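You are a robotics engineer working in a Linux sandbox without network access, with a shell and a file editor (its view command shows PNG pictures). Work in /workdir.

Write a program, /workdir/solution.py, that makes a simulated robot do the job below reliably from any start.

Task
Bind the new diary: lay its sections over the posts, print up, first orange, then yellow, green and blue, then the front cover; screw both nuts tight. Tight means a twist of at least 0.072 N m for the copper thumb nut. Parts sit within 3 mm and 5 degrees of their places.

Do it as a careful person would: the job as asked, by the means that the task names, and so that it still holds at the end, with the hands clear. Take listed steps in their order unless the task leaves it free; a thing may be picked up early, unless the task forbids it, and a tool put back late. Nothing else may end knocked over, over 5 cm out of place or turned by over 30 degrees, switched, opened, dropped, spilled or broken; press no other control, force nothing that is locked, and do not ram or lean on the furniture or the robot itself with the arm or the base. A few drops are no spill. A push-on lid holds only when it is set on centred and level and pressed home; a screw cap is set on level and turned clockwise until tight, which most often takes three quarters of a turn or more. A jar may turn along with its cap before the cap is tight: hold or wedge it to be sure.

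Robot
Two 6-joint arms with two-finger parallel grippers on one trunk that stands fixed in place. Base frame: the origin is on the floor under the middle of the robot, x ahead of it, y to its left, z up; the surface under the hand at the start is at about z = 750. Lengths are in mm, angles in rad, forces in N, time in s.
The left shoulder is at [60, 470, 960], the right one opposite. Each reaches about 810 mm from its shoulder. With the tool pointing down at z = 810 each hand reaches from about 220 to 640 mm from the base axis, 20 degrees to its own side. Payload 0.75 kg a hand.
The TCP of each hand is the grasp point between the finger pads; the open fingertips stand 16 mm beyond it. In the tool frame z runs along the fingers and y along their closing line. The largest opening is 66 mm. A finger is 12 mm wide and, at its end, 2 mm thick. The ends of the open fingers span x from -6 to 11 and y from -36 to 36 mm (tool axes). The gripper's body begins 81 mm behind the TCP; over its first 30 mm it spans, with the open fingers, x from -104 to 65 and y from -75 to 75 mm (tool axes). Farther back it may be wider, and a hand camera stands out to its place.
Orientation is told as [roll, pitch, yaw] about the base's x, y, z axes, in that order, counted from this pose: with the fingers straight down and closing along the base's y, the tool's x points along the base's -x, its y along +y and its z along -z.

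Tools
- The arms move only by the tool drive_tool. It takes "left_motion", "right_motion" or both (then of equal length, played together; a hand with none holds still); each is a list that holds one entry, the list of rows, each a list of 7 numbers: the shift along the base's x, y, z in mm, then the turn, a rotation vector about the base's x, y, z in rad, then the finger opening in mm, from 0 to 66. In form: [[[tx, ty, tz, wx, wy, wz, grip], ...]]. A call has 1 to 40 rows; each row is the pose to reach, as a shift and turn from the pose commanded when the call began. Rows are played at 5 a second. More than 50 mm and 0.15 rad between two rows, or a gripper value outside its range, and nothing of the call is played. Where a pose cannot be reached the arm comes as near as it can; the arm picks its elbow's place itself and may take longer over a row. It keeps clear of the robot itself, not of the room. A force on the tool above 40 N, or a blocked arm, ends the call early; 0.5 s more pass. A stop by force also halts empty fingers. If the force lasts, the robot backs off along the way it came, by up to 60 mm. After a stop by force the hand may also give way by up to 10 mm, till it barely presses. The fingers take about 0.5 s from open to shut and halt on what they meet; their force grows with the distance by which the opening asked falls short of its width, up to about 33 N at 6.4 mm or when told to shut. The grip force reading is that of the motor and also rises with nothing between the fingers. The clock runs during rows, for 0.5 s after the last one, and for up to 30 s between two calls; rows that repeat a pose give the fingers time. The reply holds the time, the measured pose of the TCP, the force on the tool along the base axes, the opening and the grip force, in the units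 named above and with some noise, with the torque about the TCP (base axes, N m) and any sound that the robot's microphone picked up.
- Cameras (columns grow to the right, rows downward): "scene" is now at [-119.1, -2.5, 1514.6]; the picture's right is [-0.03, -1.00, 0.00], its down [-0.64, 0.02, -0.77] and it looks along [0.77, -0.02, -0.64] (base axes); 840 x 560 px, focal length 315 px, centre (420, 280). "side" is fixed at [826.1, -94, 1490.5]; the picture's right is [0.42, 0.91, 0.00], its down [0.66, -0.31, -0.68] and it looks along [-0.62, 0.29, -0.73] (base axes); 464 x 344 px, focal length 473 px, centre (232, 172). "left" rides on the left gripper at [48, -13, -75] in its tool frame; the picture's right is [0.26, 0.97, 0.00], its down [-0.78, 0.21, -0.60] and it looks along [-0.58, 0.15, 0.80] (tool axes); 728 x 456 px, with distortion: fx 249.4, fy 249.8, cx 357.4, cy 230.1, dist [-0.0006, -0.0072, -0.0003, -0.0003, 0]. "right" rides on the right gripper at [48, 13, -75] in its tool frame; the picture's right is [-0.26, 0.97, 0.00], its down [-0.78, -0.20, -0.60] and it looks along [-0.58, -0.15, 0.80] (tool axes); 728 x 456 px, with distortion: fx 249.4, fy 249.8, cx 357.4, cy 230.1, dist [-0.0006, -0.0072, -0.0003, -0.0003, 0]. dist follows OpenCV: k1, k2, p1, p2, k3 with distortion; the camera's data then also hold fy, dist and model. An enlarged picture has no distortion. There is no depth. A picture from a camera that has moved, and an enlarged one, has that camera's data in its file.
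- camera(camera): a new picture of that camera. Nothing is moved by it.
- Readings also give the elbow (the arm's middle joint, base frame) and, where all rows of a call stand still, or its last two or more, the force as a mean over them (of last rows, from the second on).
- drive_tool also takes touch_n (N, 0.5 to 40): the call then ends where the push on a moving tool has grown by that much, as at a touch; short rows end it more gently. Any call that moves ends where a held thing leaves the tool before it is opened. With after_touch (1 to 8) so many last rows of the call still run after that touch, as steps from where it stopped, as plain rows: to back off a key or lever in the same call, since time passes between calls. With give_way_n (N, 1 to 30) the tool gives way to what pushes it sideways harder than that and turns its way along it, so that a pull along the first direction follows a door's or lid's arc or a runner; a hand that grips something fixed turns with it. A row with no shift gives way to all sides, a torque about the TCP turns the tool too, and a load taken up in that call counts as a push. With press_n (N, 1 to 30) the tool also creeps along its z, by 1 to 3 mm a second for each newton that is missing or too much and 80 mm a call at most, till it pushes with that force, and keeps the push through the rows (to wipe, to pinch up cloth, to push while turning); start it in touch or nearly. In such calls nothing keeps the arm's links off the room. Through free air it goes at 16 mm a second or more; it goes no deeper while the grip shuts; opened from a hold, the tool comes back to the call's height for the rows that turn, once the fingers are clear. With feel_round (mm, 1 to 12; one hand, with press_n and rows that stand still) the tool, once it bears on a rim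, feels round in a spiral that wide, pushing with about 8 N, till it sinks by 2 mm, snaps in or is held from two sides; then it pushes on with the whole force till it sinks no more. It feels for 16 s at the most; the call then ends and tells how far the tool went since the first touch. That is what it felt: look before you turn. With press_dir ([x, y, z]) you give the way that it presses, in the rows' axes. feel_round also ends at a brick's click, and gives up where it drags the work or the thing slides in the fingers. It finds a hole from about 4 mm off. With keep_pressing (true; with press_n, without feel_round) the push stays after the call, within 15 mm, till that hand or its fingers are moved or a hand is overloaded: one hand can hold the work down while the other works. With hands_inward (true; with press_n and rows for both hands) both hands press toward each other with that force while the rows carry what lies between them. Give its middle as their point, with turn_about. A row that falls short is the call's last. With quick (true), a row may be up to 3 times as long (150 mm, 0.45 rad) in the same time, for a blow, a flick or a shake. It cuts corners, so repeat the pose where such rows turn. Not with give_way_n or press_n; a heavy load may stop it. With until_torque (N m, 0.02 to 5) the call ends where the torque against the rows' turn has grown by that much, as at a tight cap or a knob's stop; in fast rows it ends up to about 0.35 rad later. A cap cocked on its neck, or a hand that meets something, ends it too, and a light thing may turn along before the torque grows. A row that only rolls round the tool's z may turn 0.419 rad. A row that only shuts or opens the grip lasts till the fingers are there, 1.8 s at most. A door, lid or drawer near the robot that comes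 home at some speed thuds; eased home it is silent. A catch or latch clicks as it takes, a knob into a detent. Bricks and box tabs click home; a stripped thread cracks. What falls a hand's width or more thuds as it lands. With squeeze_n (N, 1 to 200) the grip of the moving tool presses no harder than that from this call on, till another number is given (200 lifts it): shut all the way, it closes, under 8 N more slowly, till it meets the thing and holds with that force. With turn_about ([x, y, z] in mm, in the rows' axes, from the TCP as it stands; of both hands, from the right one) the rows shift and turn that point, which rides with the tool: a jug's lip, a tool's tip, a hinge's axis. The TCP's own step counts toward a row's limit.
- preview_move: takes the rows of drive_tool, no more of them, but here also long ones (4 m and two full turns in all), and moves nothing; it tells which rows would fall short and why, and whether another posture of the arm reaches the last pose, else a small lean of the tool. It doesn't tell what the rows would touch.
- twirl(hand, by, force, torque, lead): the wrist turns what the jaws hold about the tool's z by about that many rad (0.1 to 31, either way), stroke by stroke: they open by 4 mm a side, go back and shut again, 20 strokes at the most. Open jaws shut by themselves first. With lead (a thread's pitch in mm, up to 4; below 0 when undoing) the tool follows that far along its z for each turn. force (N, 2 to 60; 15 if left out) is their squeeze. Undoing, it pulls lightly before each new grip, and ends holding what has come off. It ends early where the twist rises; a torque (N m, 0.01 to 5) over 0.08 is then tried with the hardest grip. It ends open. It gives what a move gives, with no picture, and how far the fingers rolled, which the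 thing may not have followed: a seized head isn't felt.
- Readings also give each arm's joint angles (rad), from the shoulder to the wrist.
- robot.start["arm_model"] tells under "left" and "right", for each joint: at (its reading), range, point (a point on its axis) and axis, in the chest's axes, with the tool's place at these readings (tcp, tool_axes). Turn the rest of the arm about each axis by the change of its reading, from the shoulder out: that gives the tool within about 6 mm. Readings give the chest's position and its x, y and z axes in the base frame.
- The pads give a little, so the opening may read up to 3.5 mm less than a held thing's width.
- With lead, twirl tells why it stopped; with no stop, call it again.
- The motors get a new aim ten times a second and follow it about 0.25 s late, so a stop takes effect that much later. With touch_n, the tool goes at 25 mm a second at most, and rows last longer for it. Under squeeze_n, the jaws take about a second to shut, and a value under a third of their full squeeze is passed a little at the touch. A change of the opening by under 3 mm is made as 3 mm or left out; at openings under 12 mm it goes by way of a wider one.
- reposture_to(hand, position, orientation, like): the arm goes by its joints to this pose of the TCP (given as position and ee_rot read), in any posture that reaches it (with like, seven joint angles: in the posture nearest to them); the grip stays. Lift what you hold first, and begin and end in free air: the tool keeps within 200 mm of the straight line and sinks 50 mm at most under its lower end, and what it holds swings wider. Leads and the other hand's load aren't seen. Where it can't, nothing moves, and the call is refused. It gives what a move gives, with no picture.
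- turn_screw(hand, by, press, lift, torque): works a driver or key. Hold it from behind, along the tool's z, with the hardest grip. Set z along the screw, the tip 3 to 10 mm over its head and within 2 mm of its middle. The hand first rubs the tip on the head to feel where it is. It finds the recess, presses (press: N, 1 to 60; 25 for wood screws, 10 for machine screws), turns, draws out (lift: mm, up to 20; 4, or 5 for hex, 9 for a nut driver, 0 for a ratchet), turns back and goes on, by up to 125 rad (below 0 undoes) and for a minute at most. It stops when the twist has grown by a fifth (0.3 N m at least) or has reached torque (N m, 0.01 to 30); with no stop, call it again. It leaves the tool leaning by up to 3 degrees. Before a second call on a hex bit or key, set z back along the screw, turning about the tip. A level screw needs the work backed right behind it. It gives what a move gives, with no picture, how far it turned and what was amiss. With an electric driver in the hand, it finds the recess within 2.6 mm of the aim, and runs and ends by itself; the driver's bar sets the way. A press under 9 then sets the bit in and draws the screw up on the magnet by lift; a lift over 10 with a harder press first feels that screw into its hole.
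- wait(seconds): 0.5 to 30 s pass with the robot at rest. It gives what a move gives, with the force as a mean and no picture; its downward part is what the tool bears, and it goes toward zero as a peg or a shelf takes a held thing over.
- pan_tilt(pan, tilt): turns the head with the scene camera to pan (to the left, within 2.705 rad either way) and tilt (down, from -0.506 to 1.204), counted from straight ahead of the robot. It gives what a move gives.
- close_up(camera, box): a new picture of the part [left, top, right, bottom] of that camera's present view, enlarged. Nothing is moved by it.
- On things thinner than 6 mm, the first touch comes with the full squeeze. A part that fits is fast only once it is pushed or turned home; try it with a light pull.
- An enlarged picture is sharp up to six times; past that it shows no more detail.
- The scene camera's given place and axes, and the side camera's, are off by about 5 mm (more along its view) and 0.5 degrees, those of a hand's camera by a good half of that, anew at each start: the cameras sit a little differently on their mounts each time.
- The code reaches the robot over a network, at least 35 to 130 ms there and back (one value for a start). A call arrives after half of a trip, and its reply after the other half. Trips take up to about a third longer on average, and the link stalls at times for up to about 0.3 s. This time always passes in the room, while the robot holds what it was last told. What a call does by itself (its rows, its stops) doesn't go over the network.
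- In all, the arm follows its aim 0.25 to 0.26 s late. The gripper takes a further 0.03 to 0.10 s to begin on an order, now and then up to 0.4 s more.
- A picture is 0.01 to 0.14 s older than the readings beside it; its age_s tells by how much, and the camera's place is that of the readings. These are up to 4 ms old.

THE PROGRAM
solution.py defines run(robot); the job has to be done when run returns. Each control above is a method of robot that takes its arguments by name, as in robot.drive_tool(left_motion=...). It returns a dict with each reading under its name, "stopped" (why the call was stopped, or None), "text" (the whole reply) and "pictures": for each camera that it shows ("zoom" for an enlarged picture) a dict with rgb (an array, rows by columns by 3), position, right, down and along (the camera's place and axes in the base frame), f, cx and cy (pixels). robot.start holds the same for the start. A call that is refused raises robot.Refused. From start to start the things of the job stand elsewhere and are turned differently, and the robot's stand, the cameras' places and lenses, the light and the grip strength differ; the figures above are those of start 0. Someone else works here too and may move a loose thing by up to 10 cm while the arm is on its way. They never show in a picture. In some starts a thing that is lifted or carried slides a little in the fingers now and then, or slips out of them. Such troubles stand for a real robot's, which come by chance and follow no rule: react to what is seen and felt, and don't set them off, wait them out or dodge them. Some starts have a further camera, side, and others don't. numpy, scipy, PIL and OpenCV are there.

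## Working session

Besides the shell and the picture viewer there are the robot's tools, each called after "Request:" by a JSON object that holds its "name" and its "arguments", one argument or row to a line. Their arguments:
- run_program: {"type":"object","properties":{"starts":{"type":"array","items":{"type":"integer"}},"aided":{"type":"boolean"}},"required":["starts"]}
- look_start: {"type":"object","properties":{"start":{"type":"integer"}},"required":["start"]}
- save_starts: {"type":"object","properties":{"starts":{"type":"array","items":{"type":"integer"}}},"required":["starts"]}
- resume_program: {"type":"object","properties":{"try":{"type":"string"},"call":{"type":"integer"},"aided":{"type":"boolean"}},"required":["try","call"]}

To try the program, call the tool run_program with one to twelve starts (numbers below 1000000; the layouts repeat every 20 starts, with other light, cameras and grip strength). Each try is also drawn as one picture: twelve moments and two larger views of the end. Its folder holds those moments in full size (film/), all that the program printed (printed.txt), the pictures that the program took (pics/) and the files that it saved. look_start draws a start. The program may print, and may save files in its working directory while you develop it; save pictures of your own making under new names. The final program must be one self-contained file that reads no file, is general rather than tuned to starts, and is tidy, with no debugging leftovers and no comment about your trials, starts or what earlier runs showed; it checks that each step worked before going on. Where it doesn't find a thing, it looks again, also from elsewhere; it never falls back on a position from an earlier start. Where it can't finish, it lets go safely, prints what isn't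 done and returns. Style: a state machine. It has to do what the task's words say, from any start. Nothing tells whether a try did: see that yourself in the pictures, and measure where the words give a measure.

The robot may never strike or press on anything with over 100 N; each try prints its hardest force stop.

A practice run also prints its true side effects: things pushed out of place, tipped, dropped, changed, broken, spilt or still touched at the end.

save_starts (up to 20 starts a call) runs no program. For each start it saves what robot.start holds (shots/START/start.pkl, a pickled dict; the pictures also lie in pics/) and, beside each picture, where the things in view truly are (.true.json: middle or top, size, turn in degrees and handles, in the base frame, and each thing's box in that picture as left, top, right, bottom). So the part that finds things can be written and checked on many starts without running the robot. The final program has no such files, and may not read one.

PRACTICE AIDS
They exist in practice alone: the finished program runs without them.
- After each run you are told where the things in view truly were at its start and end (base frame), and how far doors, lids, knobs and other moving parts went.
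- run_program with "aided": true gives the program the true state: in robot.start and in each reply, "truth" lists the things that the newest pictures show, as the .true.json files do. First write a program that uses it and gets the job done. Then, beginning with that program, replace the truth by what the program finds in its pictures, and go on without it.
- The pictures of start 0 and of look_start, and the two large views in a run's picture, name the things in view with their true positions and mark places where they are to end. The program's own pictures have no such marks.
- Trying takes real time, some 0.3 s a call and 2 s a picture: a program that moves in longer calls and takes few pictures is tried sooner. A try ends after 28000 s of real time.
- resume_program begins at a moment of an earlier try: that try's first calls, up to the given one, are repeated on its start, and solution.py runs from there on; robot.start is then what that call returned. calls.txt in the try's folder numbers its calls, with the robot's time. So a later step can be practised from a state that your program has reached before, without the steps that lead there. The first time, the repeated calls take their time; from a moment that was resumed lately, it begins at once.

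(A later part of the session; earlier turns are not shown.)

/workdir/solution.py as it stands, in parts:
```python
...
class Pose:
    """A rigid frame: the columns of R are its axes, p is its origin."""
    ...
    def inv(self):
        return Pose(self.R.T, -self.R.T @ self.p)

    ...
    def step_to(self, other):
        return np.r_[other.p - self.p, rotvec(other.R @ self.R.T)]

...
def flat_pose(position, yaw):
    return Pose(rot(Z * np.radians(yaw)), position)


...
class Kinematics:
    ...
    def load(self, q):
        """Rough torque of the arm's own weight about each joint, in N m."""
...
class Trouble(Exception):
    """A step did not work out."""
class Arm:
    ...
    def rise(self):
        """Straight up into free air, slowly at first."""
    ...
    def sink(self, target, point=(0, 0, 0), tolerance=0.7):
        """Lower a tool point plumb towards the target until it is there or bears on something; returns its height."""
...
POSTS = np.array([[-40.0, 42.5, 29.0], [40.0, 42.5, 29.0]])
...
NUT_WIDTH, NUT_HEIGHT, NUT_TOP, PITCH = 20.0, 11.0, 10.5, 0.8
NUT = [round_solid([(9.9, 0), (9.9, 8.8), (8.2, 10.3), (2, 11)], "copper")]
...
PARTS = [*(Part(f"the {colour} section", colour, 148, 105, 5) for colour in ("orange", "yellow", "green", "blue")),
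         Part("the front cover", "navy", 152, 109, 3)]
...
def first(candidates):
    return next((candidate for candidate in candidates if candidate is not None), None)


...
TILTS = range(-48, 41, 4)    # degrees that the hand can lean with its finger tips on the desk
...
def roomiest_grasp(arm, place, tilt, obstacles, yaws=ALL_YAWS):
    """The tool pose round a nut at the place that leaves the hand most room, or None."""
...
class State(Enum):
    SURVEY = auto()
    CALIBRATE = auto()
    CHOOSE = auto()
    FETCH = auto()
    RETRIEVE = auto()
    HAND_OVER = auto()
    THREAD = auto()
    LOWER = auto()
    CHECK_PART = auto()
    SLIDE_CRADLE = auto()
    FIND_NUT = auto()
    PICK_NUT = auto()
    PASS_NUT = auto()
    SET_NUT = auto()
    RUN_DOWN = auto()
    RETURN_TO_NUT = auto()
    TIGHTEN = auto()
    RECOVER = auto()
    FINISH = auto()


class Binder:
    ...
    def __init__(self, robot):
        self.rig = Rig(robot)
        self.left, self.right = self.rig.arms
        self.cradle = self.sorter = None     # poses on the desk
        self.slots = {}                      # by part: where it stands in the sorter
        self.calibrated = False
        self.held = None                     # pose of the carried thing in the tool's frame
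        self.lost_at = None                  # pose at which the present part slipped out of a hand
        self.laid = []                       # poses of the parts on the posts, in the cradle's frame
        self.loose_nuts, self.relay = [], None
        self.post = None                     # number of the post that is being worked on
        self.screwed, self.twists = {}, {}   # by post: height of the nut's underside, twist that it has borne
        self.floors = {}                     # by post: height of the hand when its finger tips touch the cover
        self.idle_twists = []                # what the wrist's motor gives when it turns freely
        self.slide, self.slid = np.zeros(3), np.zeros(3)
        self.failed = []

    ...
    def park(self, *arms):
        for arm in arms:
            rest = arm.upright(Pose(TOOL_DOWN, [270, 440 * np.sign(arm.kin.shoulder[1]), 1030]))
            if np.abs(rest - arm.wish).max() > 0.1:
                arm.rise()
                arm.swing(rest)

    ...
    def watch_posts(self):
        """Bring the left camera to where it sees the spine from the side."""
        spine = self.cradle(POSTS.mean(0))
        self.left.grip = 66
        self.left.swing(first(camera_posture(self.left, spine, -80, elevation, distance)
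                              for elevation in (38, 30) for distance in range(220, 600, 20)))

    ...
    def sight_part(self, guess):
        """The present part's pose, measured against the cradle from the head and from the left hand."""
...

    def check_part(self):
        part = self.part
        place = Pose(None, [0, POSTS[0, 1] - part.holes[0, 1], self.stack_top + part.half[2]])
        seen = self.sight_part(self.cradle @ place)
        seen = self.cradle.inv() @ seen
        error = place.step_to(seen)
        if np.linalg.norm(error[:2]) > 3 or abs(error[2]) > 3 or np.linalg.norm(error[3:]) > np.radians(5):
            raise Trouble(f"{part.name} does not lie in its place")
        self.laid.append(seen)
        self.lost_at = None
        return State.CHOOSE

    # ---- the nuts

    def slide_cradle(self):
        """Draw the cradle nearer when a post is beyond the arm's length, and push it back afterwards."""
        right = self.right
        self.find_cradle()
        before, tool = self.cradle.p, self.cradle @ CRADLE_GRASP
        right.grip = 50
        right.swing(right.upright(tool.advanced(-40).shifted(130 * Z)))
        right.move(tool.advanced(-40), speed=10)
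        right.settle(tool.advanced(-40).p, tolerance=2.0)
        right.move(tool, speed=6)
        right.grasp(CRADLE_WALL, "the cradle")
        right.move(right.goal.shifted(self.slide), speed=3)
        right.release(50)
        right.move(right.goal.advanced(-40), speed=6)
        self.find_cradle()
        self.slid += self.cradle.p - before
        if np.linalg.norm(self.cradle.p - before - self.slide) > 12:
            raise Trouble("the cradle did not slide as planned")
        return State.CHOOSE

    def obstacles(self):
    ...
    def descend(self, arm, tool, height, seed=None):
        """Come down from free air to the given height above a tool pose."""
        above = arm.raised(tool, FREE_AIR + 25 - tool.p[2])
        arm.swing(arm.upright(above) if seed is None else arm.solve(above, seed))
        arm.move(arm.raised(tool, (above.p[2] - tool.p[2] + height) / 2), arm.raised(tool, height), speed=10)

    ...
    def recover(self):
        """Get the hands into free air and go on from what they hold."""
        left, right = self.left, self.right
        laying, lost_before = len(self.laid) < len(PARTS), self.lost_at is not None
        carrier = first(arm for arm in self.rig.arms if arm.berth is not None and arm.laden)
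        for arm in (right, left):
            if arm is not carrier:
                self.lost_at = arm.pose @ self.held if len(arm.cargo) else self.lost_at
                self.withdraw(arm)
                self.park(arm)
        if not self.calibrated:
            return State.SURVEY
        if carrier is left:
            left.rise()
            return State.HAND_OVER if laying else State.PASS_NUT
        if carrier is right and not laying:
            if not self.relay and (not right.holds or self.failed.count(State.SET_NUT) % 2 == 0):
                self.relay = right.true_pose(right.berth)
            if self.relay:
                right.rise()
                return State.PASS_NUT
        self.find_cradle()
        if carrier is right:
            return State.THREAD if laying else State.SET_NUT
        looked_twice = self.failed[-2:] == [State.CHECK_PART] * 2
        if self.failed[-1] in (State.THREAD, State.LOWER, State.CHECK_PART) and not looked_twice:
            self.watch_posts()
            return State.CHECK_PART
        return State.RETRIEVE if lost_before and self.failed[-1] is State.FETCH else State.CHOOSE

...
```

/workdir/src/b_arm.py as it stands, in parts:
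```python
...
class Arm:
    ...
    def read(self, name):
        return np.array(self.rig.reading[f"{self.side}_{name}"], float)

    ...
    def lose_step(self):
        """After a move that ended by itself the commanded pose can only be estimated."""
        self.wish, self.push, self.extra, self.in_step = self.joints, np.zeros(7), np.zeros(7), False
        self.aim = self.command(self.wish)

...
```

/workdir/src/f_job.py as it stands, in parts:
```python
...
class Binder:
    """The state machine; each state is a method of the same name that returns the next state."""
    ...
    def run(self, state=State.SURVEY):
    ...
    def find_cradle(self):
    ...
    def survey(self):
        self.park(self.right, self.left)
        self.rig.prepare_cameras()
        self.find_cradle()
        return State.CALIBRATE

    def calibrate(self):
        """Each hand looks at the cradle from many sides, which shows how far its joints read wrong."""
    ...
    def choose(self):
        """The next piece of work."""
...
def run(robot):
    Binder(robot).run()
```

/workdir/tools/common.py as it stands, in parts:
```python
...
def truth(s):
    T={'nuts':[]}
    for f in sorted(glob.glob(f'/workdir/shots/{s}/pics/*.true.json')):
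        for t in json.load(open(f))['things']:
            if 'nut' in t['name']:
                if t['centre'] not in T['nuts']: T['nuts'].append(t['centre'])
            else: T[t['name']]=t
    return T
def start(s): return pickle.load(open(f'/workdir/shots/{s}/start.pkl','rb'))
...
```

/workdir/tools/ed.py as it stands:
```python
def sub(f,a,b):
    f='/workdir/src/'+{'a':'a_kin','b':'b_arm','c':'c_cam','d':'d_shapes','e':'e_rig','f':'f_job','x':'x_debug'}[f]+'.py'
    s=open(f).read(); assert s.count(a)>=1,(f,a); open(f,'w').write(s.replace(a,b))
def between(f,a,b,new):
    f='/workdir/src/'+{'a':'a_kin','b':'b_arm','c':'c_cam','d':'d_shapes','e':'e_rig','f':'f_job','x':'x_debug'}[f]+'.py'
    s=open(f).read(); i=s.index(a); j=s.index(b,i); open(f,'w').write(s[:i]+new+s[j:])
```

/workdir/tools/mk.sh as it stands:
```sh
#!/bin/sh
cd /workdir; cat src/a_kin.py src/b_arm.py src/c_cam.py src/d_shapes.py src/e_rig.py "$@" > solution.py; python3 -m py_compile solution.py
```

View /workdir/tmp/v1001.png

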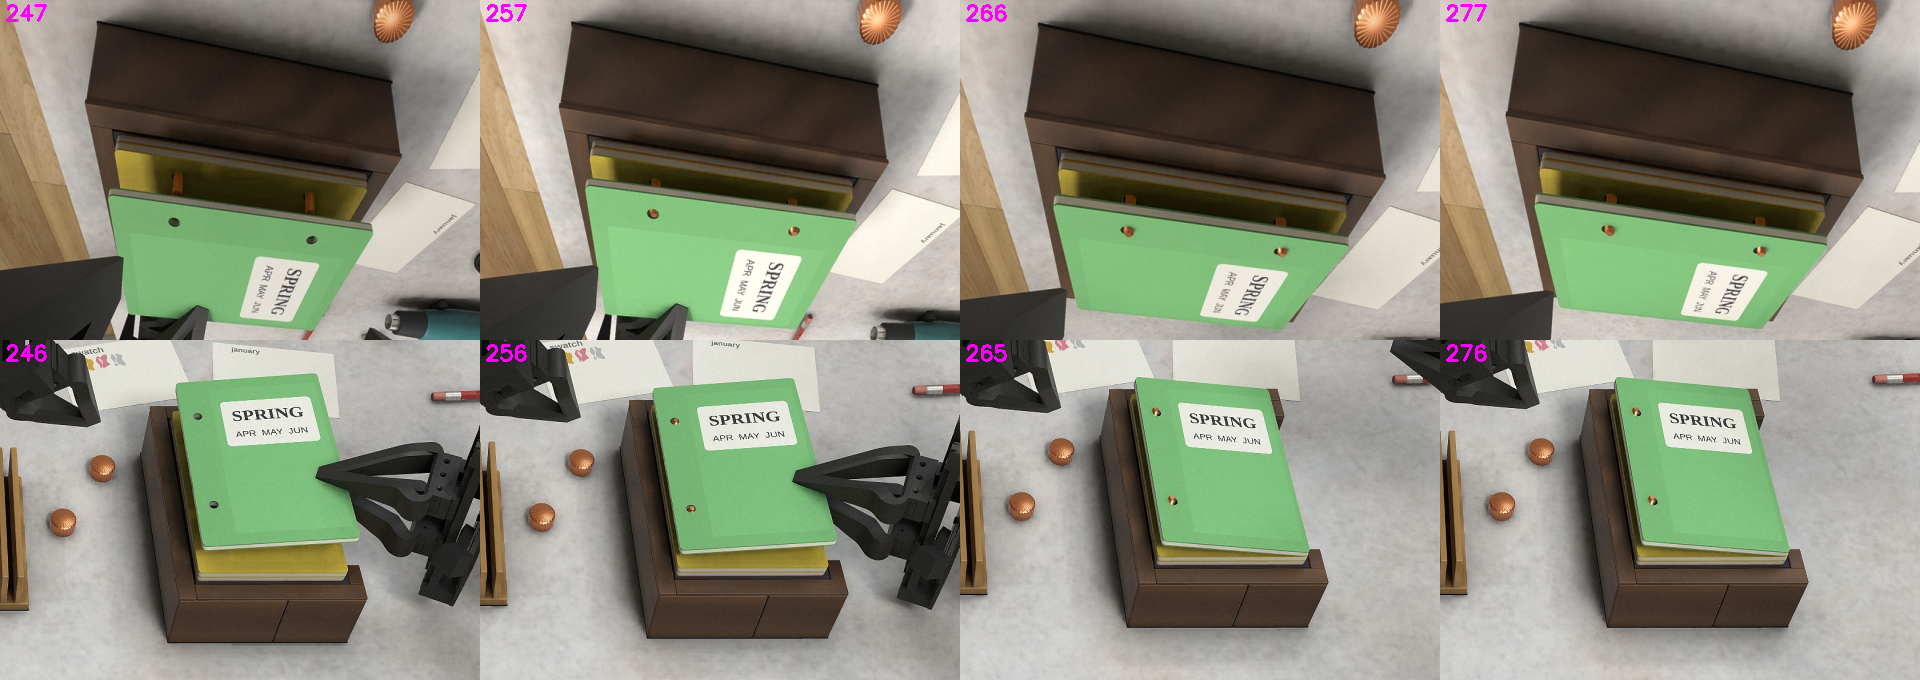

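```bash
cd /workdir && cat tools/snap.py; cat src/x_debug.py; cat tools/ed.py; grep -n -E "^POSTS|^STACK_HEIGHT|^CRADLE_HEIGHT|^NUT_|^PARTS|^class Part" -A1 src/d_shapes.py; sed -n '/^class Part/,/^PARTS/p' src/d_shapes.py; sed -n '/^class Rig/,/^class Sighting/p' src/e_rig.py; sed -n '/^def locate/,/^def /p' src/c_cam.py src/d_shapes.py src/e_rig.py
```

```text
"""snap.py RUN CALL : write tmp/snap.py holding the job state at that call"""
import sys,glob,pickle,zlib,base64
run=sorted(glob.glob(f'/workdir/runs/*{sys.argv[1]}'))[-1]; S=pickle.load(open(run+'/log.pkl','rb'))['snaps']
if len(sys.argv)<3: print({k:v[0] for k,v in S.items()})
else:
    n=int(sys.argv[2]); open('/workdir/tmp/snap.py','w').write('\nSNAP=%r\n'%base64.b64encode(zlib.compress(pickle.dumps((n,S[n]))))); print(run,n,S[n][0])


# ---- development layer
import pickle, time, traceback
np.set_printoptions(precision=2,suppress=True,linewidth=170)
T0=time.time()
LOG=dict(fits=[],moves=[],notes=[]); CALLS=[0]; TRUTH={}; RIG=[None]
KNOWN=('time_s','left_','right_','chest','head pan','left joints allow','right joints allow','stops so far')
def extra(r): return [l for l in r['text'].split('\n') if not l.startswith(KNOWN)]
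def _truth(r):
    if r.get('truth'):
        TRUTH['nuts']=[]
        for t in r['truth']:
            if 'nut' in t['name']: TRUTH['nuts'].append(t)
            else: TRUTH[t['name'].split()[0] if 'travel' not in t['name'] else 'x']=t
def tr(n):
    t=TRUTH.get(n)
    return t and ([(x['centre'],x['yaw'],x['tilt']) for x in t] if n=='nuts' else (t['centre'],t['yaw'],t['tilt'],t['foot_top_z']))
_call=Rig.call
def call(self,name,**a):
    if RIG[0] is None: RIG[0]=self; _truth(self.robot.start)
    CALLS[0]+=1
    if CALLS[0]>1600 or time.time()-T0>6000: raise KeyboardInterrupt('cap')
    r=_call(self,name,**a); _truth(r)
    if name not in('close_up','camera','preview_move') and (extra(r) or r['stopped']): print('   [%d] %s:'%(CALLS[0],name),extra(r),r['stopped'])
    return r
Rig.call=call
_look=Rig.look
def look(self,points,arm=None,*a,**k):
    v=_look(self,points,arm,*a,**k); v.number=CALLS[0]; v.cast=self.casts[arm.side if arm else 'scene']
    LOG.setdefault('views',[]).append((v.number,arm and arm.side,(v.pose.R,v.pose.p),v.cast,dict(TRUTH),v.f)); return v
Rig.look=look
_fit=Fit.__init__
def _S(ss): return [(s.corners.astype('f4'),s.colour,s.traced) for s in ss]
def fit(self,views,solids,guess,prior,others=(),*a,**k):
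    _fit(self,views,solids,guess,prior,others,*a,**k)
    st=traceback.extract_stack(); who=[f.name for f in st if not f.name.startswith('<') and f.name!='locate'][-2]
    LOG['fits'].append(dict(who=who,views=[(v.number,(v.pose.R,v.pose.p),v.cast) for v in views],solids=_S(solids),guess=(guess.R,guess.p),prior=prior,others=[(_S(s),(p.R,p.p)) for s,p in others],pose=(self.pose.R,self.pose.p),q=self.quality,n=self.support,a=a,k=k))
    d=guess.step_to(self.pose)
    if who not in('find_nut','tumbled_nut') or self.quality>0.4: print('   fit%d %s %s q%.2f n%d d'%(len(LOG['fits'])-1,who,[v.number for v in views],self.quality,self.support),d[:3].round(1),np.degrees(d[3:]).round(1))
Fit.__init__=fit
_follow=Arm.follow
def follow(self,path,*a,**k):
    r=_follow(self,path,*a,**k)
    if self.in_step: LOG['moves'].append((CALLS[0],self.side,len(path),self.joints_at(self.aim),self.joints,self.wish.copy(),self.push.copy(),self.kin.load(self.wish),len(self.cargo)))
    return r
Arm.follow=follow
def _count(name):
    f=getattr(Arm,name)
    def g(self,target,point=(0,0,0),*a,**k):
        n=CALLS[0]
        try: return f(self,target,point,*a,**k)
        finally: print('   [%d] %s %s'%(CALLS[0],name,self.side),(self.pose(point)-target).round(2),'calls',CALLS[0]-n,'Fz',self.read('wrist_force')[2])
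    setattr(Arm,name,g)
_count('settle'); _count('sink')
def say(a,tag=''):
    e=a.goal.step_to(a.pose)
    print('   [%d]'%CALLS[0],tag,a.side,'p',a.pose.p.round(1),'err',e[:3].round(1),np.degrees(e[3:]).round(1),'F',a.read('wrist_force'),'T',a.read('torque'),'gap',a.gap,a.read('gripper_force'))
def NOTE(*a): print('   [%d]'%CALLS[0],*a)
def _after(cls,name,fn):
    f=getattr(cls,name)
    def g(self,*a,**k):
        r=f(self,*a,**k); fn(self,r,*a); return r
    setattr(cls,name,g)
_after(Binder,'sight_part',lambda j,r,*a:NOTE('holes',((j.cradle.inv()@r)(j.part.holes)-POSTS).ravel().round(1),np.degrees(rotvec((j.cradle.inv()@r).R)).round(1),'gap',j.right.gap,'cradle',j.cradle.p.round(1),tr(j.part.name.split()[1]) or ''))
_after(Binder,'sight_nut',lambda j,r,*a:NOTE('nut at',(a[1].p+r).round(1),tr('nuts') or ''))
_after(Binder,'find_cradle',lambda j,r,*a:NOTE('cradle',j.cradle.p.round(1),np.degrees(rotvec(j.cradle.R))[2].round(1),tr('back') or ''))
_after(Binder,'plan_pick',lambda j,r,*a:NOTE('plan',r[0].side,r[1].p.round(1),r[1].R[:,2],r[2] and r[2].p.round(1),'nuts',np.array([n.p for n in j.loose_nuts]).round(0).tolist()))
_after(Binder,'inspect_nut',lambda j,r,*a:NOTE('inspect',r and (j.place_of(r).round(0),r.R[:,2].round(2)),tr('nuts') or ''))
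_after(Binder,'sight_held_nut',lambda j,r,*a:NOTE('held',r.p.round(1),j.right.gap))
_drift=drift
def drift(b,a,p,w,h):
    r=_drift(b,a,p,w,h); NOTE('drift',r,'hand %.1f'%((a.pose.p-b.pose.p)@w),tr('nuts') or '',tr('front') or ''); return r
_after(Binder,'nut_has_caught',lambda j,r,*a:NOTE('caught',r))
_after(Arm,'grasp',lambda a,r,*x:NOTE('grasp',a.side,a.gap,a.read('gripper_force')))
_after(Arm,'twist_after',lambda a,r,*x:NOTE('twist_after',x[0],round(r,3),'q6 %.2f'%a.joints[6],'gap',a.gap))
_after(Arm,'roll',lambda a,r,*x:x[1]==0.14 and NOTE('stroke',r,'q6 %.2f'%a.joints[6],a.read('torque')[2],'gap',a.gap,a.pose.p.round(1)))
_eg=edge_grasp
def edge_grasp(arm,part,pose,ob):
    r=_eg(arm,part,pose,ob); NOTE('edge_grasp',pose.p.round(0),pose.R[:,2].round(2),tr(part.name.split()[1]) or '',r[0].side,r[1].round(1),r[2].p,r[2].R[:,2],r[2].R[2,1],r[3].R[:,2],'slant %.0f'%np.degrees(np.arctan((r[4]-16)/22))); return r
_adjust=adjust
def adjust(rig,*a):
    r=_adjust(rig,*a); NOTE('adjust',r[0].p,r[1].round(1),[np.degrees(x.offsets).round(1).tolist() for x in rig.arms]); return r
import copy, base64, zlib
def _plain(v):
    if isinstance(v,Pose): return ('Pose',v.R,v.p)
    if isinstance(v,Arm): return ('Arm',v.side)
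    if isinstance(v,Part): return ('Part',PARTS.index(v))
    if isinstance(v,State): return ('State',v.name)
    if isinstance(v,View): return ('View',v.f,v.centre,v.size,_plain(v.pose))
    if isinstance(v,list): return [_plain(x) for x in v]
    if isinstance(v,dict): return {_plain(k):_plain(x) for k,x in v.items()}
    return v
def _live(v,job):
    if isinstance(v,tuple) and v and isinstance(v[0],str):
        if v[0]=='Pose': return Pose(*v[1:])
        if v[0]=='Arm': return getattr(job.rig,v[1])
        if v[0]=='Part': return PARTS[v[1]]
        if v[0]=='State': return State[v[1]]
        if v[0]=='View':
            w=View.__new__(View); w.f,w.centre,w.size=v[1:4]; w.pose=_live(v[4],job); return w
    if isinstance(v,list): return [_live(x,job) for x in v]
    if isinstance(v,dict): return {_live(k,job):_live(x,job) for k,x in v.items()}
    return v
def _objs(job): return [job,job.rig,job.left,job.right]
def _wrap(name):
    f=getattr(Binder,name)
    def g(self):
        print('== [%d] %s t=%.0f'%(CALLS[0],name,self.rig.reading['time_s']))
        LOG.setdefault('snaps',{})[CALLS[0]]=(name,[{k:copy.deepcopy(_plain(v)) for k,v in o.__dict__.items() if k not in('rig','robot','reading','kin','arms','left','right')} for o in _objs(self)],self.rig.robot.start['arm_model'])
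        return f(self)
    setattr(Binder,name,g)
for _s in State:
    if hasattr(Binder,_s.name.lower()): _wrap(_s.name.lower())
def _run(robot):
    if 'SNAP' not in globals(): return Binder(robot).run()
    n,(name,states,model)=pickle.loads(zlib.decompress(base64.b64decode(SNAP)))
    robot.start['arm_model']=model; job=Binder(robot); CALLS[0]=n
    for o,d in zip(_objs(job),states): o.__dict__.update(_live(d,job))
    if 'experiment' in globals(): return experiment(job)
    job.run(State[globals().get('FROM',name).upper()])
def run(robot):
    try: _run(robot)
    except BaseException: print('CRASH',traceback.format_exc()[-700:])
    finally:
        pickle.dump(LOG,open('log.pkl','wb'))
        import resource; print('   memory',resource.getrusage(resource.RUSAGE_SELF).ru_maxrss//1024,'cpu %.0f real %.0f'%(time.process_time(),time.time()-T0)); print(' '*2600)
def sub(f,a,b):
    f='/workdir/src/'+{'a':'a_kin','b':'b_arm','c':'c_cam','d':'d_shapes','e':'e_rig','f':'f_job','x':'x_debug'}[f]+'.py'
    s=open(f).read(); assert s.count(a)>=1,(f,a); open(f,'w').write(s.replace(a,b))
def between(f,a,b,new):
    f='/workdir/src/'+{'a':'a_kin','b':'b_arm','c':'c_cam','d':'d_shapes','e':'e_rig','f':'f_job','x':'x_debug'}[f]+'.py'
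    s=open(f).read(); i=s.index(a); j=s.index(b,i); open(f,'w').write(s[:i]+new+s[j:])
42:CRADLE_HEIGHT = 53.0
43:POSTS = np.array([[-40.0, 42.5, 29.0], [40.0, 42.5, 29.0]])
44-CRADLE_RIM = [((-88.4, 88.4), (55.1, 67)), *(((76.6 * s, 88.4 * s), (-64.9, 55.1)) for s in (-1, 1)),
--
64:NUT_WIDTH, NUT_HEIGHT, NUT_TOP, PITCH = 20.0, 11.0, 10.5, 0.8
65-NUT = [round_solid([(9.9, 0), (9.9, 8.8), (8.2, 10.3), (2, 11)], "copper")]
--
68:class Part:
69-    """A section or the front cover; its origin is its middle."""
--
87:PARTS = [*(Part(f"the {colour} section", colour, 148, 105, 5) for colour in ("orange", "yellow", "green", "blue")),
88-         Part("the front cover", "navy", 152, 109, 3)]
89:STACK_HEIGHT = sum(part.thickness for part in PARTS)
class Part:
    """A section or the front cover; its origin is its middle."""

    def __init__(self, name, colour, length, width, thickness):
        self.name, self.colour, self.thickness = name, colour, thickness
        self.half = x, y, z = np.array([length, width, thickness]) / 2
        self.holes = np.array([[post[0], y - 12, -z] for post in POSTS])
        self.corners = box((-x, x), (-y, y), (-z, z), colour).corners
        if colour == "navy":
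            self.solids = [box((-x, x), (-y, y), (-z, z - 0.1), "navy"),
                           box((-x, x), (-y, y), (z - 0.1, z), "navy top")]
        else:
            self.solids = [*(box((-x, x), (-y, y), (s * z, s * (z - 0.7)), colour) for s in (-1, 1)),
                           box((-x, x), (-y, y), (0.7 - z, z - 0.7), "white")]

    def in_slot(self, y):
        return Pose(np.c_[-X, -Z, -Y], [0, y, 8 + self.half[1]])


PARTS = [*(Part(f"the {colour} section", colour, 148, 105, 5) for colour in ("orange", "yellow", "green", "blue")),
class Rig:
    """Both arms and the cameras, with the latest readings."""

    def __init__(self, robot):
        self.robot, self.reading = robot, robot.start
        self.left, self.right = self.arms = Arm(self, "left"), Arm(self, "right")
        self.wide, self.casts, self.scene_error = {}, {}, Pose()

    def call(self, name, **arguments):
        try:
            reply = getattr(self.robot, name)(**arguments)
        except self.robot.Refused as refusal:
            raise Trouble(f"{name} was refused: {refusal}") from None
        if "left_position" in reply:
            self.reading = reply
        return reply

    def prepare_cameras(self):
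        """Aim the head at the desk, and note each camera's lens, tint and mount."""
        self.call("pan_tilt", pan=0.0, tilt=0.92)
        for name in ("scene", "left", "right"):
            picture = self.call("camera", camera=name)["pictures"][name]
            self.casts[name] = colour_cast(picture["rgb"])
            self.wide[name] = View(picture, self.casts[name])
        for arm in self.arms:
            arm.given_mount = arm.mount = arm.read_pose.inv() @ self.wide[arm.side].pose

    def look(self, points, arm=None, margin=20.0):
        """An enlarged view of the points, from the scene camera or from an arm's camera."""
        name = arm.side if arm else "scene"
        wide = self.wide[name]
        if arm:
            wide.pose = arm.pose @ arm.mount
        pixels = wide.project(np.reshape(points, (-1, 1, 3)) + margin * OCTAHEDRON).reshape(-1, 2)
        low, high = np.clip([pixels.min(0), pixels.max(0)], 0, wide.size)
        half = wide.size / 2 * np.clip(np.max((high - low) / wide.size), 1 / 6, 0.98)
        middle = np.clip((low + high) / 2, half, wide.size - half)
        frame_box = [int(round(v)) for v in (*(middle - half), *(middle + half))]
        picture = self.call("close_up", camera=name, box=frame_box)["pictures"]["zoom"]
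        depth = max(wide.pose.inv()(np.reshape(points, (-1, 3)).mean(0))[2], 70)
        view = View(picture, self.casts[name], min(1.0, FINEST_DETAIL * depth / picture["f"]))
        if arm:
            view.joints = arm.joints_at(view.pose @ arm.given_mount.inv())
            view.pose = arm.true_pose(view.joints) @ arm.mount
        else:
            view.given_pose, view.pose = view.pose, view.pose @ self.scene_error
        return view


def drift(before, after, points, way, hand):
    """How far a printed surface with these points seems to have moved along the way between two views from a hand."""
    def likeness(shift):
        return np.corrcoef(old.ravel(), sample(after.light[..., 0], after.project(points + shift * way)).ravel())[0, 1]

    shifts = np.arange(-1, 6, 0.25)
    for shift in shifts[::9]:
        pixels = after.project(points + shift * way)
        points = points[after.shows(pixels) & np.isinf(first_hit(after, pixels, hand)[0])]
    old = sample(before.light[..., 0], before.project((before.pose @ after.pose.inv())(points)))
    return max(shifts, key=likeness)


def camera_posture(arm, target, azimuth, elevation, distance, roll=0.0):
    """Joints that show the target between the open fingers, seen along the azimuth; angles in degrees."""
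    azimuth, elevation, roll = np.radians([azimuth, elevation, roll])
    ahead = np.array([np.cos(azimuth), np.sin(azimuth), 0])
    along = ahead * np.cos(elevation) - Z * np.sin(elevation)
    camera = frame(ahead + Z, along, target - distance * along) @ Pose(rot(Z * roll) @ rot(-0.35 * X))
    q = arm.upright(camera @ arm.mount.inv())
    return q if q is not None and arm.lowest(q) > FREE_AIR else None


def first(candidates):
    return next((candidate for candidate in candidates if candidate is not None), None)


class Sighting:
def locate(name, views, solids, guess, prior, others, least=0.4, spacing=5.0):
    """The pose of a thing near the guess; the search is widened once before the thing counts as missing."""
    fit = Fit(views, solids, guess, prior, others, spacing)
    if fit.quality < least + 0.25:
        wider = Fit(views, solids, guess, 12 * prior, others, spacing)
        fit = wider if wider.quality > fit.quality + 0.12 else fit
    if fit.quality < least:
        raise Trouble(f"{name} is not where it was expected")
    return fit.pose


def on_desk(shift, turn):
```

```bash
cd /workdir && cp solution.py tmp/keep/final_v12.py && PYTHONPATH=tools python3 - <<'E'
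from ed import *
sub('f','''    CHECK_PART = auto()
''','''    CHECK_PART = auto()
    PRESS_DOWN = auto()
''')
between('f','''    def check_part(self):''','''    # ---- the nuts''','''    def check_part(self):
        part = self.part
        place = Pose(None, [0, POSTS[0, 1] - part.holes[0, 1], self.stack_top + part.half[2]])
        seen = self.sight_part(self.cradle @ place)
        seen = self.cradle.inv() @ seen
        error = place.step_to(seen)
        if np.linalg.norm(error[:2]) < 3 and abs(error[2]) < 3 and np.linalg.norm(error[3:]) < np.radians(5):
            self.laid.append(seen)
            self.lost_at, self.presses = None, 0
            return State.CHOOSE
        if np.linalg.norm(error[:2]) < 8 and error[2] > 0 and self.presses < 2:
            return State.PRESS_DOWN
        raise Trouble(f"{part.name} does not lie in its place")

    def press_down(self):
        """A part that hangs askew on the posts is pushed down between them with the finger tips."""
        right, top = self.right, self.stack_top + self.part.thickness
        print(f"CHECK_PART: {self.part.name} hangs on the posts")
        self.presses += 1
        posts = [(NUT, Pose(None, tip)) for tip in self.cradle(POSTS - NUT_HEIGHT * Z)]
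        tool = first(roomiest_grasp(right, self.cradle([0, POSTS[0, 1] - 4, top]), tilt, posts)
                     for tilt in sorted(TILTS, key=abs))
        if tool is None:
            raise Trouble("the right hand cannot get between the posts")
        self.park(self.left)
        right.grip = 14
        self.descend(right, tool, POSTS[0, 2] + self.part.thickness + 6 - top)
        right.sink(tool.p - 4 * Z, tolerance=2.5)
        right.rise()
        self.park(right)
        self.watch_posts()
        return State.CHECK_PART

''')
sub('f','''        self.laid = []                       # poses''','''        self.presses = 0                     # how often the present part has been pushed down its posts
        self.laid = []                       # poses''')
sub('f','''in (State.THREAD, State.LOWER, State.CHECK_PART) and not looked_twice:''','''in (State.THREAD, State.LOWER, State.CHECK_PART, State.PRESS_DOWN) and not looked_twice:''')
E
ls shots | head -30 | tr '\n' ' '; cat tools/common.py | head -30; cat tmp/t45.py | head -30
```

```text
0 1 10 11 12 13 14 15 16 17 18 19 2 3 4 5 6 7 8 9 import json,glob,pickle,sys
import numpy as np
np.set_printoptions(precision=2,suppress=True,linewidth=170)
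def truth(s):
    T={'nuts':[]}
    for f in sorted(glob.glob(f'/workdir/shots/{s}/pics/*.true.json')):
        for t in json.load(open(f))['things']:
            if 'nut' in t['name']:
                if t['centre'] not in T['nuts']: T['nuts'].append(t['centre'])
            else: T[t['name']]=t
    return T
def start(s): return pickle.load(open(f'/workdir/shots/{s}/start.pkl','rb'))
def loadpic(f):
    from PIL import Image
    d=json.load(open(f[:-4]+'.json')); d={k:(np.array(v) if isinstance(v,list) else v) for k,v in d.items()}
    d['rgb']=np.array(Image.open(f).convert('RGB')); return d
def draw(view,solids,pose,others=(),k=2,img=None,crop=True,spacing=5.0,Outline=None):
    import cv2
    o=Outline(view,solids,pose,others,spacing)
    off,cl=o.measure(pose,2.5)
    im=cv2.resize(view.rgb,None,fx=k,fy=k,interpolation=cv2.INTER_CUBIC) if img is None else img
    u=view.project(pose(o.points))
    for p,d,c in zip(u,off,cl):
        col=(0,255,0) if c>0.3 and abs(d)<1 else (255,0,255) if c>0.3 else (255,0,0)
        cv2.circle(im,tuple(np.round(((p+.5)*k-.5)*16).astype(int)),20,col,-1,cv2.LINE_AA,4)
    if crop and len(u):
        a=np.maximum((u.min(0)-25)*k,0).astype(int); b=((u.max(0)+25)*k).astype(int); im=im[a[1]:b[1],a[0]:b[0]]
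    return im
def sheet(ims,cols,w,h,out='/workdir/tmp/m.png',labels=None):
    import cv2
import sys; sys.path.insert(0,'/workdir/tools')
from show import *
r=rundir(sys.argv[1]); log=getlog(r); a,b=map(int,sys.argv[2:4])
model=list(log['snaps'].values())[0][2]
for m in log['moves']:
    if a<=m[0]<=b:
        K=Kinematics(model[m[1]],Pose(None,[0,0,960])); c,p=K.forward(m[3]),K.forward(m[4]); u=[0,0,17]
        print(m[0],p(u).round(1),(c(u)-p(u)).round(1),np.degrees(p.R[:2,2]).round(1))
```

Request:
{"name": "save_starts", "arguments": {
  "starts": [1001]
}}

```text
shots/1001: start.pkl, pics/000_scene.true.json, pics/000_right.true.json, pics/000_left.true.json, pics/000_side.true.json
```

```bash
cd /workdir && tools/mk.sh src/f_job.py && cat > tmp/t46.py <<'E'
import sys; sys.path[:0]=['/workdir','/workdir/tools']
from common import start,truth
from solution import *
import types
np.set_printoptions(precision=1,suppress=True)
seen=set()
for s in range(20):
    c=truth(s)['binding cradle']['centre']; key=(round(c[0]),round(c[1]))
    if key in seen: continue
    seen.add(key)
    job=Binder(types.SimpleNamespace(start=start(s)))
    job.cradle=flat_pose([c[0],c[1],803],0); out=[]
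    for top in (5,23):
        posts=[(NUT,Pose(None,tip)) for tip in job.cradle(POSTS-NUT_HEIGHT*Z)]
        tool=first(roomiest_grasp(job.right,job.cradle([0,POSTS[0,1]-4,top]),tilt,posts) for tilt in sorted(TILTS,key=abs))
        out.append(None if tool is None else (tool.R[:,2].round(2).tolist(),tool.R[:,1].round(1).tolist()))
    print(s,key,out)
E
python3 tmp/t46.py
python3 - <<'E'
import pickle
m=pickle.load(open('/workdir/shots/1001/start.pkl','rb'))['arm_model']
import numpy as np, json
m=json.loads(json.dumps(m,default=lambda a:np.asarray(a).tolist()))
open('/workdir/tmp/exp_hang.py','w').write('''
MODEL=%r
def _run(robot):
    robot.start['arm_model']=MODEL; job=Binder(robot)
    job.laid=[Pose(None,[0,POSTS[0,1]-p.holes[0,1],5*i+2.5]) for i,p in enumerate(PARTS[:2])]
    job.survey(); job.calibrate(); job.watch_posts()
    Binder.choose=lambda self: State.FINISH
    job.run(State.CHECK_PART)
'''%m)
E
tools/mk.sh src/f_job.py src/x_debug.py tmp/exp_hang.py
```

```text
0 (405, -46) [([0.0, 0.0, -1.0], [0.2, 1.0, 0.0]), ([0.0, 0.0, -1.0], [0.2, 1.0, 0.0])]
1 (455, -246) [([0.0, 0.0, -1.0], [0.2, 1.0, 0.0]), ([0.0, 0.0, -1.0], [0.2, 1.0, 0.0])]
2 (405, -196) [([0.0, 0.0, -1.0], [0.2, 1.0, 0.0]), ([0.0, 0.0, -1.0], [0.2, 1.0, 0.0])]
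4 (405, -96) [([0.0, 0.0, -1.0], [0.2, 1.0, 0.0]), ([0.0, 0.0, -1.0], [0.2, 1.0, 0.0])]
5 (455, -46) [([0.14, 0.0, -0.99], [0.0, 1.0, 0.0]), ([0.14, 0.02, -0.99], [-0.2, 1.0, 0.0])]
6 (455, -96) [([0.0, 0.0, -1.0], [0.2, 1.0, 0.0]), ([0.0, 0.0, -1.0], [0.2, 1.0, 0.0])]
7 (355, -146) [([0.0, 0.0, -1.0], [0.2, 1.0, 0.0]), ([0.0, 0.0, -1.0], [0.2, 1.0, 0.0])]
8 (355, -46) [([0.0, 0.0, -1.0], [0.2, 1.0, 0.0]), ([0.0, 0.0, -1.0], [0.2, 1.0, 0.0])]
9 (405, -146) [([0.0, 0.0, -1.0], [0.2, 1.0, 0.0]), ([0.0, 0.0, -1.0], [0.2, 1.0, 0.0])]
11 (305, -146) [([0.0, 0.0, -1.0], [0.2, 1.0, 0.0]), ([0.0, 0.0, -1.0], [0.2, 1.0, 0.0])]
12 (355, -96) [([0.0, 0.0, -1.0], [0.2, 1.0, 0.0]), ([0.0, 0.0, -1.0], [0.2, 1.0, 0.0])]
13 (355, -196) [([0.0, 0.0, -1.0], [0.2, 1.0, 0.0]), ([0.0, 0.0, -1.0], [0.2, 1.0, 0.0])]
16 (455, -146) [([0.0, 0.0, -1.0], [0.2, 1.0, 0.0]), ([0.0, 0.0, -1.0], [0.2, 1.0, 0.0])]
```

Request:
{"name": "resume_program", "arguments": {
  "try": "runs/061_start1001",
  "call": 234
}}

```text
start 1001: the program ran to its end; ended at 591 s after 40 calls; force stops 0; side effects: none; picture: runs/063_start1001/film.png
truly, at the start (base frame, mm): orange diary section middle [455.0, -28.0, 810.0], turned -90.0 degrees; yellow diary section middle [455.0, 86.0, 810.0], turned -90.0 degrees; green diary section middle [455.0, -66.0, 810.0], turned -90.0 degrees; blue diary section middle [455.0, 48.0, 810.0], turned -90.0 degrees; front cover middle [455.0, 10.0, 812.0], turned 90.0 degrees; copper thumb nut middle [524.0, -146.0, 755.0], turned -35.0 degrees; copper thumb nut middle [470.0, -110.0, 755.0], turned 60.0 degrees; back cover middle [455.0, -247.0, 816.0], turned -90.0 degrees; letter sorter middle [455.0, 10.0, 770.0], turned -90.0 degrees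; red travel brush middle [427.0, 298.0, 811.0], turned -90.0 degrees; binding cradle middle [455.0, -246.0, 776.0], turned -90.0 degrees; blue travel brush middle [483.0, 298.0, 811.0], turned -90.0 degrees; brush holder middle [455.0, 298.0, 753.0], turned -90.0 degrees; ink pad lid middle [634.0, 50.0, 765.0], turned to -0.0 degrees (shut 0.0, open 175.0); ink pad middle [635.0, 50.0, 756.0], turned -90.0 degrees; january card middle [624.0, -305.0, 750.0], turned -98.0 degrees
truly, at the end (base frame, mm): orange diary section middle [455.0, -246.0, 805.0], turned -90.0 degrees; yellow diary section middle [454.0, -246.0, 810.0], turned -90.0 degrees; green diary section middle [454.0, -245.0, 822.0], turned -90.0 degrees; blue diary section middle [455.0, 48.0, 810.0], turned 89.0 degrees; front cover middle [455.0, 10.0, 812.0], turned 89.0 degrees; copper thumb nut middle [524.0, -146.0, 755.0], turned -35.0 degrees; copper thumb nut middle [470.0, -110.0, 755.0], turned 60.0 degrees; red travel brush middle [427.0, 298.0, 811.0], turned -90.0 degrees; mixing dish middle [435.0, 403.0, 748.0], turned -90.0 degrees; blue travel brush middle [483.0, 298.0, 811.0], turned -90.0 degrees; back cover middle [455.0, -247.0, 816.0], turned -90.0 degrees; brush holder middle [455.0, 298.0, 753.0], turned -90.0 degrees; binding cradle middle [455.0, -246.0, 776.0], turned -90.0 degrees; steel water pot middle [570.0, 363.0, 757.0], turned -90.0 degrees; water pot lid middle [570.0, 288.0, 745.0], turned -90.0 degrees; pencil middle [605.0, -520.0, 754.0], turned -87.0 degrees
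truly, parts that move: ink pad lid turns from 0 (shut) to 175 (open) degrees: -0 at the start, -0 to -0 on the way, -0 at the end
```

```bash
cd /workdir; ls -d runs/06*; grep -v '^ *$' runs/063_start1001/printed.txt | cut -c1-220 | tail -40
```

```text
runs/060_start433
runs/060_start434
runs/060_start435
runs/060_start436
runs/060_start437
runs/060_start438
runs/060_start439
runs/060_start440
runs/060_start441
runs/060_start442
runs/060_start443
runs/060_start445
runs/061_start1000
runs/061_start1001
runs/061_start1002
runs/061_start1003
runs/061_start1004
runs/061_start1005
runs/061_start1006
runs/061_start1007
runs/061_start1008
runs/061_start1009
runs/063_start1001
== [0] survey t=487
   fit0 find_cradle [5] q0.63 n88 d [4.9 0.5 0. ] [-0.  -0.   4.6]
   fit1 find_cradle [5] q0.68 n92 d [4.9 0.6 0. ] [-0.  -0.  -0.2]
   [5] cradle [ 454.9 -259.4  803. ] -0.2 
== [5] calibrate t=488
   fit2 __init__ [6] q0.56 n388 d [-2.   1.4  3. ] [-0.6 -0.1 -0. ]
   fit3 __init__ [9] q0.38 n168 d [6.6 1.1 8.5] [ 0.8 -3.3 -2.5]
   fit4 __init__ [11] q0.61 n263 d [ -0.1 -18.7  31.7] [ 0.8 -4.6 -2.7]
   fit5 __init__ [13] q0.57 n337 d [  5.   11.4 -21.8] [ 2.8 -4.4 -0.8]
   fit6 __init__ [15] q0.53 n318 d [ 1.8  8.9 -1. ] [ 3.5 -5.2 -2. ]
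   fit7 __init__ [17] q0.46 n200 d [16.6  3.4 -1.4] [ 2.1 -4.1 -1.7]
   fit8 __init__ [19] q0.50 n209 d [  5.9  17.5 -34.6] [ 4.  -3.6 -0.9]
   fit9 __init__ [21] q0.45 n254 d [ 8.  14.4 -7.3] [ 2.2 -3.2 -1.3]
   fit10 __init__ [25] q0.35 n147 d [-4.4 13.4 -0.5] [ 2.   1.5 -1.4]
   fit11 __init__ [27] q0.40 n212 d [-5.6 11.5 -4.1] [ 1.5  0.7 -1.4]
   fit12 __init__ [29] q0.49 n250 d [ 4.6 11.4  6. ] [ 1.7  0.4 -1.8]
   fit13 __init__ [31] q0.35 n166 d [-1.2 16.7  2.3] [ 2.2  0.7 -1.1]
   fit14 __init__ [33] q0.47 n277 d [2.4 7.4 2.3] [ 1.8  0.3 -2. ]
   fit15 __init__ [35] q0.43 n269 d [-2.5 12.1  1.6] [ 2.7  0.7 -1.7]
   fit16 __init__ [37] q0.44 n193 d [ 6.  12.8  1.7] [ 1.  -0.2 -2.1]
   fit17 __init__ [39] q0.30 n137 d [-1.6 16.3 -7.8] [ 4.2 -0.  -2.3]
CRASH Traceback (most recent call last):
  File "solution.py", line 2056, in run
    try: _run(robot)
         ~~~~^^^^^^^
  File "solution.py", line 2066, in _run
    job.survey(); job.calibrate(); job.watch_posts()
                  ~~~~~~~~~~~~~^^
  File "solution.py", line 2044, in g
    return f(self)
  File "solution.py", line 1392, in calibrate
    raise Trouble("the cameras do not agree on the cradle")
<run_path>.Trouble: the cameras do not agree on the cradle
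   memory 205 cpu 14 real 546
```

```bash
cd /workdir && head -3 runs/061_start1001/calls.txt && python3 - <<'E'
s=open('/workdir/tmp/exp_hang.py').read()
model=s[:s.index('def _run')]
open('/workdir/tmp/exp_cal.py','w').write(model+'''def _run(robot):
    robot.start['arm_model']=MODEL; job=Binder(robot)
    job.survey(); job.calibrate(); job.choose()
''')
E
tools/mk.sh src/f_job.py src/x_debug.py tmp/exp_cal.py
```

```text
1 0.8 s reposture_to
2 3.4 s drive_tool
3 4.1 s reposture_to
```

Request:
{"name": "resume_program", "arguments": {
  "try": "runs/061_start1001",
  "call": 4
}}

```text
start 1001: the program ran to its end; ended at 111 s after 40 calls; force stops 0; side effects: none; picture: runs/064_start1001/film.png
truly, at the start (base frame, mm): orange diary section middle [455.0, -28.0, 810.0], turned -90.0 degrees; yellow diary section middle [455.0, 86.0, 810.0], turned -90.0 degrees; green diary section middle [455.0, -66.0, 810.0], turned -90.0 degrees; blue diary section middle [455.0, 48.0, 810.0], turned -90.0 degrees; front cover middle [455.0, 10.0, 812.0], turned 90.0 degrees; copper thumb nut middle [524.0, -146.0, 755.0], turned -35.0 degrees; copper thumb nut middle [470.0, -110.0, 755.0], turned 60.0 degrees; back cover middle [455.0, -247.0, 816.0], turned -90.0 degrees; letter sorter middle [455.0, 10.0, 770.0], turned -90.0 degrees; red travel brush middle [427.0, 298.0, 811.0], turned -90.0 degrees; binding cradle middle [455.0, -246.0, 776.0], turned -90.0 degrees; blue travel brush middle [483.0, 298.0, 811.0], turned -90.0 degrees; brush holder middle [455.0, 298.0, 753.0], turned -90.0 degrees; ink pad lid middle [634.0, 50.0, 765.0], turned to -0.0 degrees (shut 0.0, open 175.0); ink pad middle [635.0, 50.0, 756.0], turned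 -90.0 degrees; january card middle [624.0, -305.0, 750.0], turned -98.0 degrees
truly, at the end (base frame, mm): orange diary section middle [455.0, -28.0, 810.0], turned -90.0 degrees; yellow diary section middle [455.0, 86.0, 810.0], turned -90.0 degrees; green diary section middle [455.0, -66.0, 810.0], turned -90.0 degrees; blue diary section middle [455.0, 48.0, 810.0], turned -90.0 degrees; front cover middle [455.0, 10.0, 812.0], turned 90.0 degrees; copper thumb nut middle [524.0, -146.0, 755.0], turned -35.0 degrees; copper thumb nut middle [470.0, -110.0, 755.0], turned 60.0 degrees; red travel brush middle [427.0, 298.0, 811.0], turned -90.0 degrees; mixing dish middle [435.0, 403.0, 748.0], turned -90.0 degrees; blue travel brush middle [483.0, 298.0, 811.0], turned -90.0 degrees; back cover middle [455.0, -247.0, 816.0], turned -90.0 degrees; brush holder middle [455.0, 298.0, 753.0], turned -90.0 degrees; binding cradle middle [455.0, -246.0, 776.0], turned -90.0 degrees; steel water pot middle [570.0, 363.0, 757.0], turned -90.0 degrees; water pot lid middle [570.0, 288.0, 745.0], turned -90.0 degrees; pencil middle [605.0, -520.0, 754.0], turned -87.0 degrees
truly, parts that move: ink pad lid turns from 0 (shut) to 175 (open) degrees: -0 at the start, -0 to -0 on the way, -0 at the end
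```

```bash
cd /workdir && grep -E "adjust|CRASH|==" runs/064_start1001/printed.txt | cut -c1-200; python3 tools/snap.py 064_start1001 40 && cat > tmp/exp_hang.py <<'E'

def experiment(job):
    job.laid=[Pose(None,[0,POSTS[0,1]-p.holes[0,1],5*i+2.5]) for i,p in enumerate(PARTS[:2])]
    for a in job.rig.arms: a.lose_step()
    job.find_cradle(); job.watch_posts()
    Binder.choose=lambda self: State.FINISH
    job.run(State.CHECK_PART)
E
tools/mk.sh src/f_job.py src/x_debug.py tmp/snap.py tmp/exp_hang.py
```

```text
== [0] survey t=8
== [5] calibrate t=10
   [40] adjust [ 453.11 -249.3   802.5 ] [0.3 1.8 3.6 0.5 1.1 0.9 1.7 1.9 1.  0.8 1.  0.7 0.9 1.2 0.5 1.1] [[-1.2, -0.0, 0.0, -0.5, 4.0, 1.3, 1.5], [0.3, 0.2, 0.0, -0.4, -1.9, 0.4, -0.4]]
== [40] choose t=111
/workdir/runs/064_start1001 40 choose
```

Request:
{"name": "resume_program", "arguments": {
  "try": "runs/061_start1001",
  "call": 234
}}

```text
start 1001: the program ran to its end; ended at 563 s after 36 calls; force stops 0; side effects: none; picture: runs/065_start1001/film.png
truly, at the start (base frame, mm): orange diary section middle [455.0, -28.0, 810.0], turned -90.0 degrees; yellow diary section middle [455.0, 86.0, 810.0], turned -90.0 degrees; green diary section middle [455.0, -66.0, 810.0], turned -90.0 degrees; blue diary section middle [455.0, 48.0, 810.0], turned -90.0 degrees; front cover middle [455.0, 10.0, 812.0], turned 90.0 degrees; copper thumb nut middle [524.0, -146.0, 755.0], turned -35.0 degrees; copper thumb nut middle [470.0, -110.0, 755.0], turned 60.0 degrees; back cover middle [455.0, -247.0, 816.0], turned -90.0 degrees; letter sorter middle [455.0, 10.0, 770.0], turned -90.0 degrees; red travel brush middle [427.0, 298.0, 811.0], turned -90.0 degrees; binding cradle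 middle [455.0, -246.0, 776.0], turned -90.0 degrees; blue travel brush middle [483.0, 298.0, 811.0], turned -90.0 degrees; brush holder middle [455.0, 298.0, 753.0], turned -90.0 degrees; ink pad lid middle [634.0, 50.0, 765.0], turned to -0.0 degrees (shut 0.0, open 175.0); ink pad middle [635.0, 50.0, 756.0], turned -90.0 degrees; january card middle [624.0, -305.0, 750.0], turned -98.0 degrees
truly, at the end (base frame, mm): orange diary section middle [455.0, -246.0, 805.0], turned -90.0 degrees; yellow diary section middle [454.0, -246.0, 810.0], turned -90.0 degrees; green diary section middle [454.0, -245.0, 815.0], turned -90.0 degrees; blue diary section middle [455.0, 48.0, 810.0], turned 89.0 degrees; front cover middle [455.0, 10.0, 812.0], turned 89.0 degrees; copper thumb nut middle [524.0, -146.0, 755.0], turned -35.0 degrees; copper thumb nut middle [470.0, -110.0, 755.0], turned 60.0 degrees; red travel brush middle [427.0, 298.0, 811.0], turned -90.0 degrees; mixing dish middle [435.0, 403.0, 748.0], turned -90.0 degrees; blue travel brush middle [483.0, 298.0, 811.0], turned -90.0 degrees; back cover middle [455.0, -247.0, 816.0], turned -90.0 degrees; brush holder middle [455.0, 298.0, 753.0], turned -90.0 degrees; binding cradle middle [455.0, -246.0, 776.0], turned -90.0 degrees; steel water pot middle [570.0, 363.0, 757.0], turned -90.0 degrees; pencil middle [605.0, -520.0, 754.0], turned -87.0 degrees; water pot lid middle [570.0, 288.0, 745.0], turned -90.0 degrees
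truly, parts that move: ink pad lid turns from 0 (shut) to 175 (open) degrees: -0 at the start, -0 to -0 on the way, -0 at the end
```

```bash
cd /workdir && grep -v '^ *$' $(ls -d runs/06* | tail -1)/printed.txt | cut -c1-220 | tail -40
```

```text
   fit0 find_cradle [41] q0.64 n99 d [ 0.1 -0.  -0. ] [-0.  -0.  -0.2]
   fit1 find_cradle [41] q0.65 n89 d [8.2 0.5 0. ] [-0.  -0.   4.4]
   fit2 find_cradle [41] q0.69 n95 d [ 3.3  0.5 -0. ] [ 0.  -0.  -0.5]
   [41] cradle [ 453.3 -249.5  802.5] -0.5 
== [43] check_part t=496
   fit3 sight_cradle [44, 45] q0.81 n680 d [ 0.   0.3 -0.4] [-0.  -0.1  0.2]
   fit4 sight_cradle [44] q0.80 n330 d [-0.1 -0.  -0.2] [-0.1 -0.1 -0. ]
   fit5 sight_cradle [45] q0.80 n339 d [-0.   0.1 -0.2] [ 0. -0. -0.]
   fit6 sight_part [44, 45] q0.90 n523 d [-0.5 -0.4  6.3] [ 6.9 -0.1  0.3]
   [45] holes [-0.5 -0.8 -7.9 -0.5 -0.7 -7.8] [ 6.9 -0.   0.1] gap 10.6 cradle [ 453.3 -249.2  802.5] 
== [45] press_down t=496
CHECK_PART: the green section hangs on the posts
   [69] sink right [1.32 0.43 4.51] calls 20 Fz 10.0
== [73] check_part t=554
   fit7 sight_cradle [74, 75] q0.85 n714 d [ 0.1 -0.1 -0.6] [ 0.1  0.  -0. ]
   fit8 sight_cradle [74] q0.82 n340 d [ 0.  -0.2 -0.4] [ 0.1 -0.1  0.1]
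   fit9 sight_cradle [75] q0.83 n354 d [-0.2  0.1 -0.5] [ 0.1 -0.  -0. ]
   fit10 sight_part [74, 75] q0.97 n351 d [-0.5  0.4  0.2] [-0.3 -0.1 -0.1]
   [75] holes [ -0.5   0.5 -19.1  -0.5   0.5 -19. ] [-0.3 -0.1 -0. ] gap 13.6 cradle [ 453.4 -249.4  802.5] 
== [75] finish t=554
Not done: the blue section is not on the posts; the front cover is not on the posts; the near nut is not on its post; the far nut is not on its post.
   memory 176 cpu 8 real 90
```

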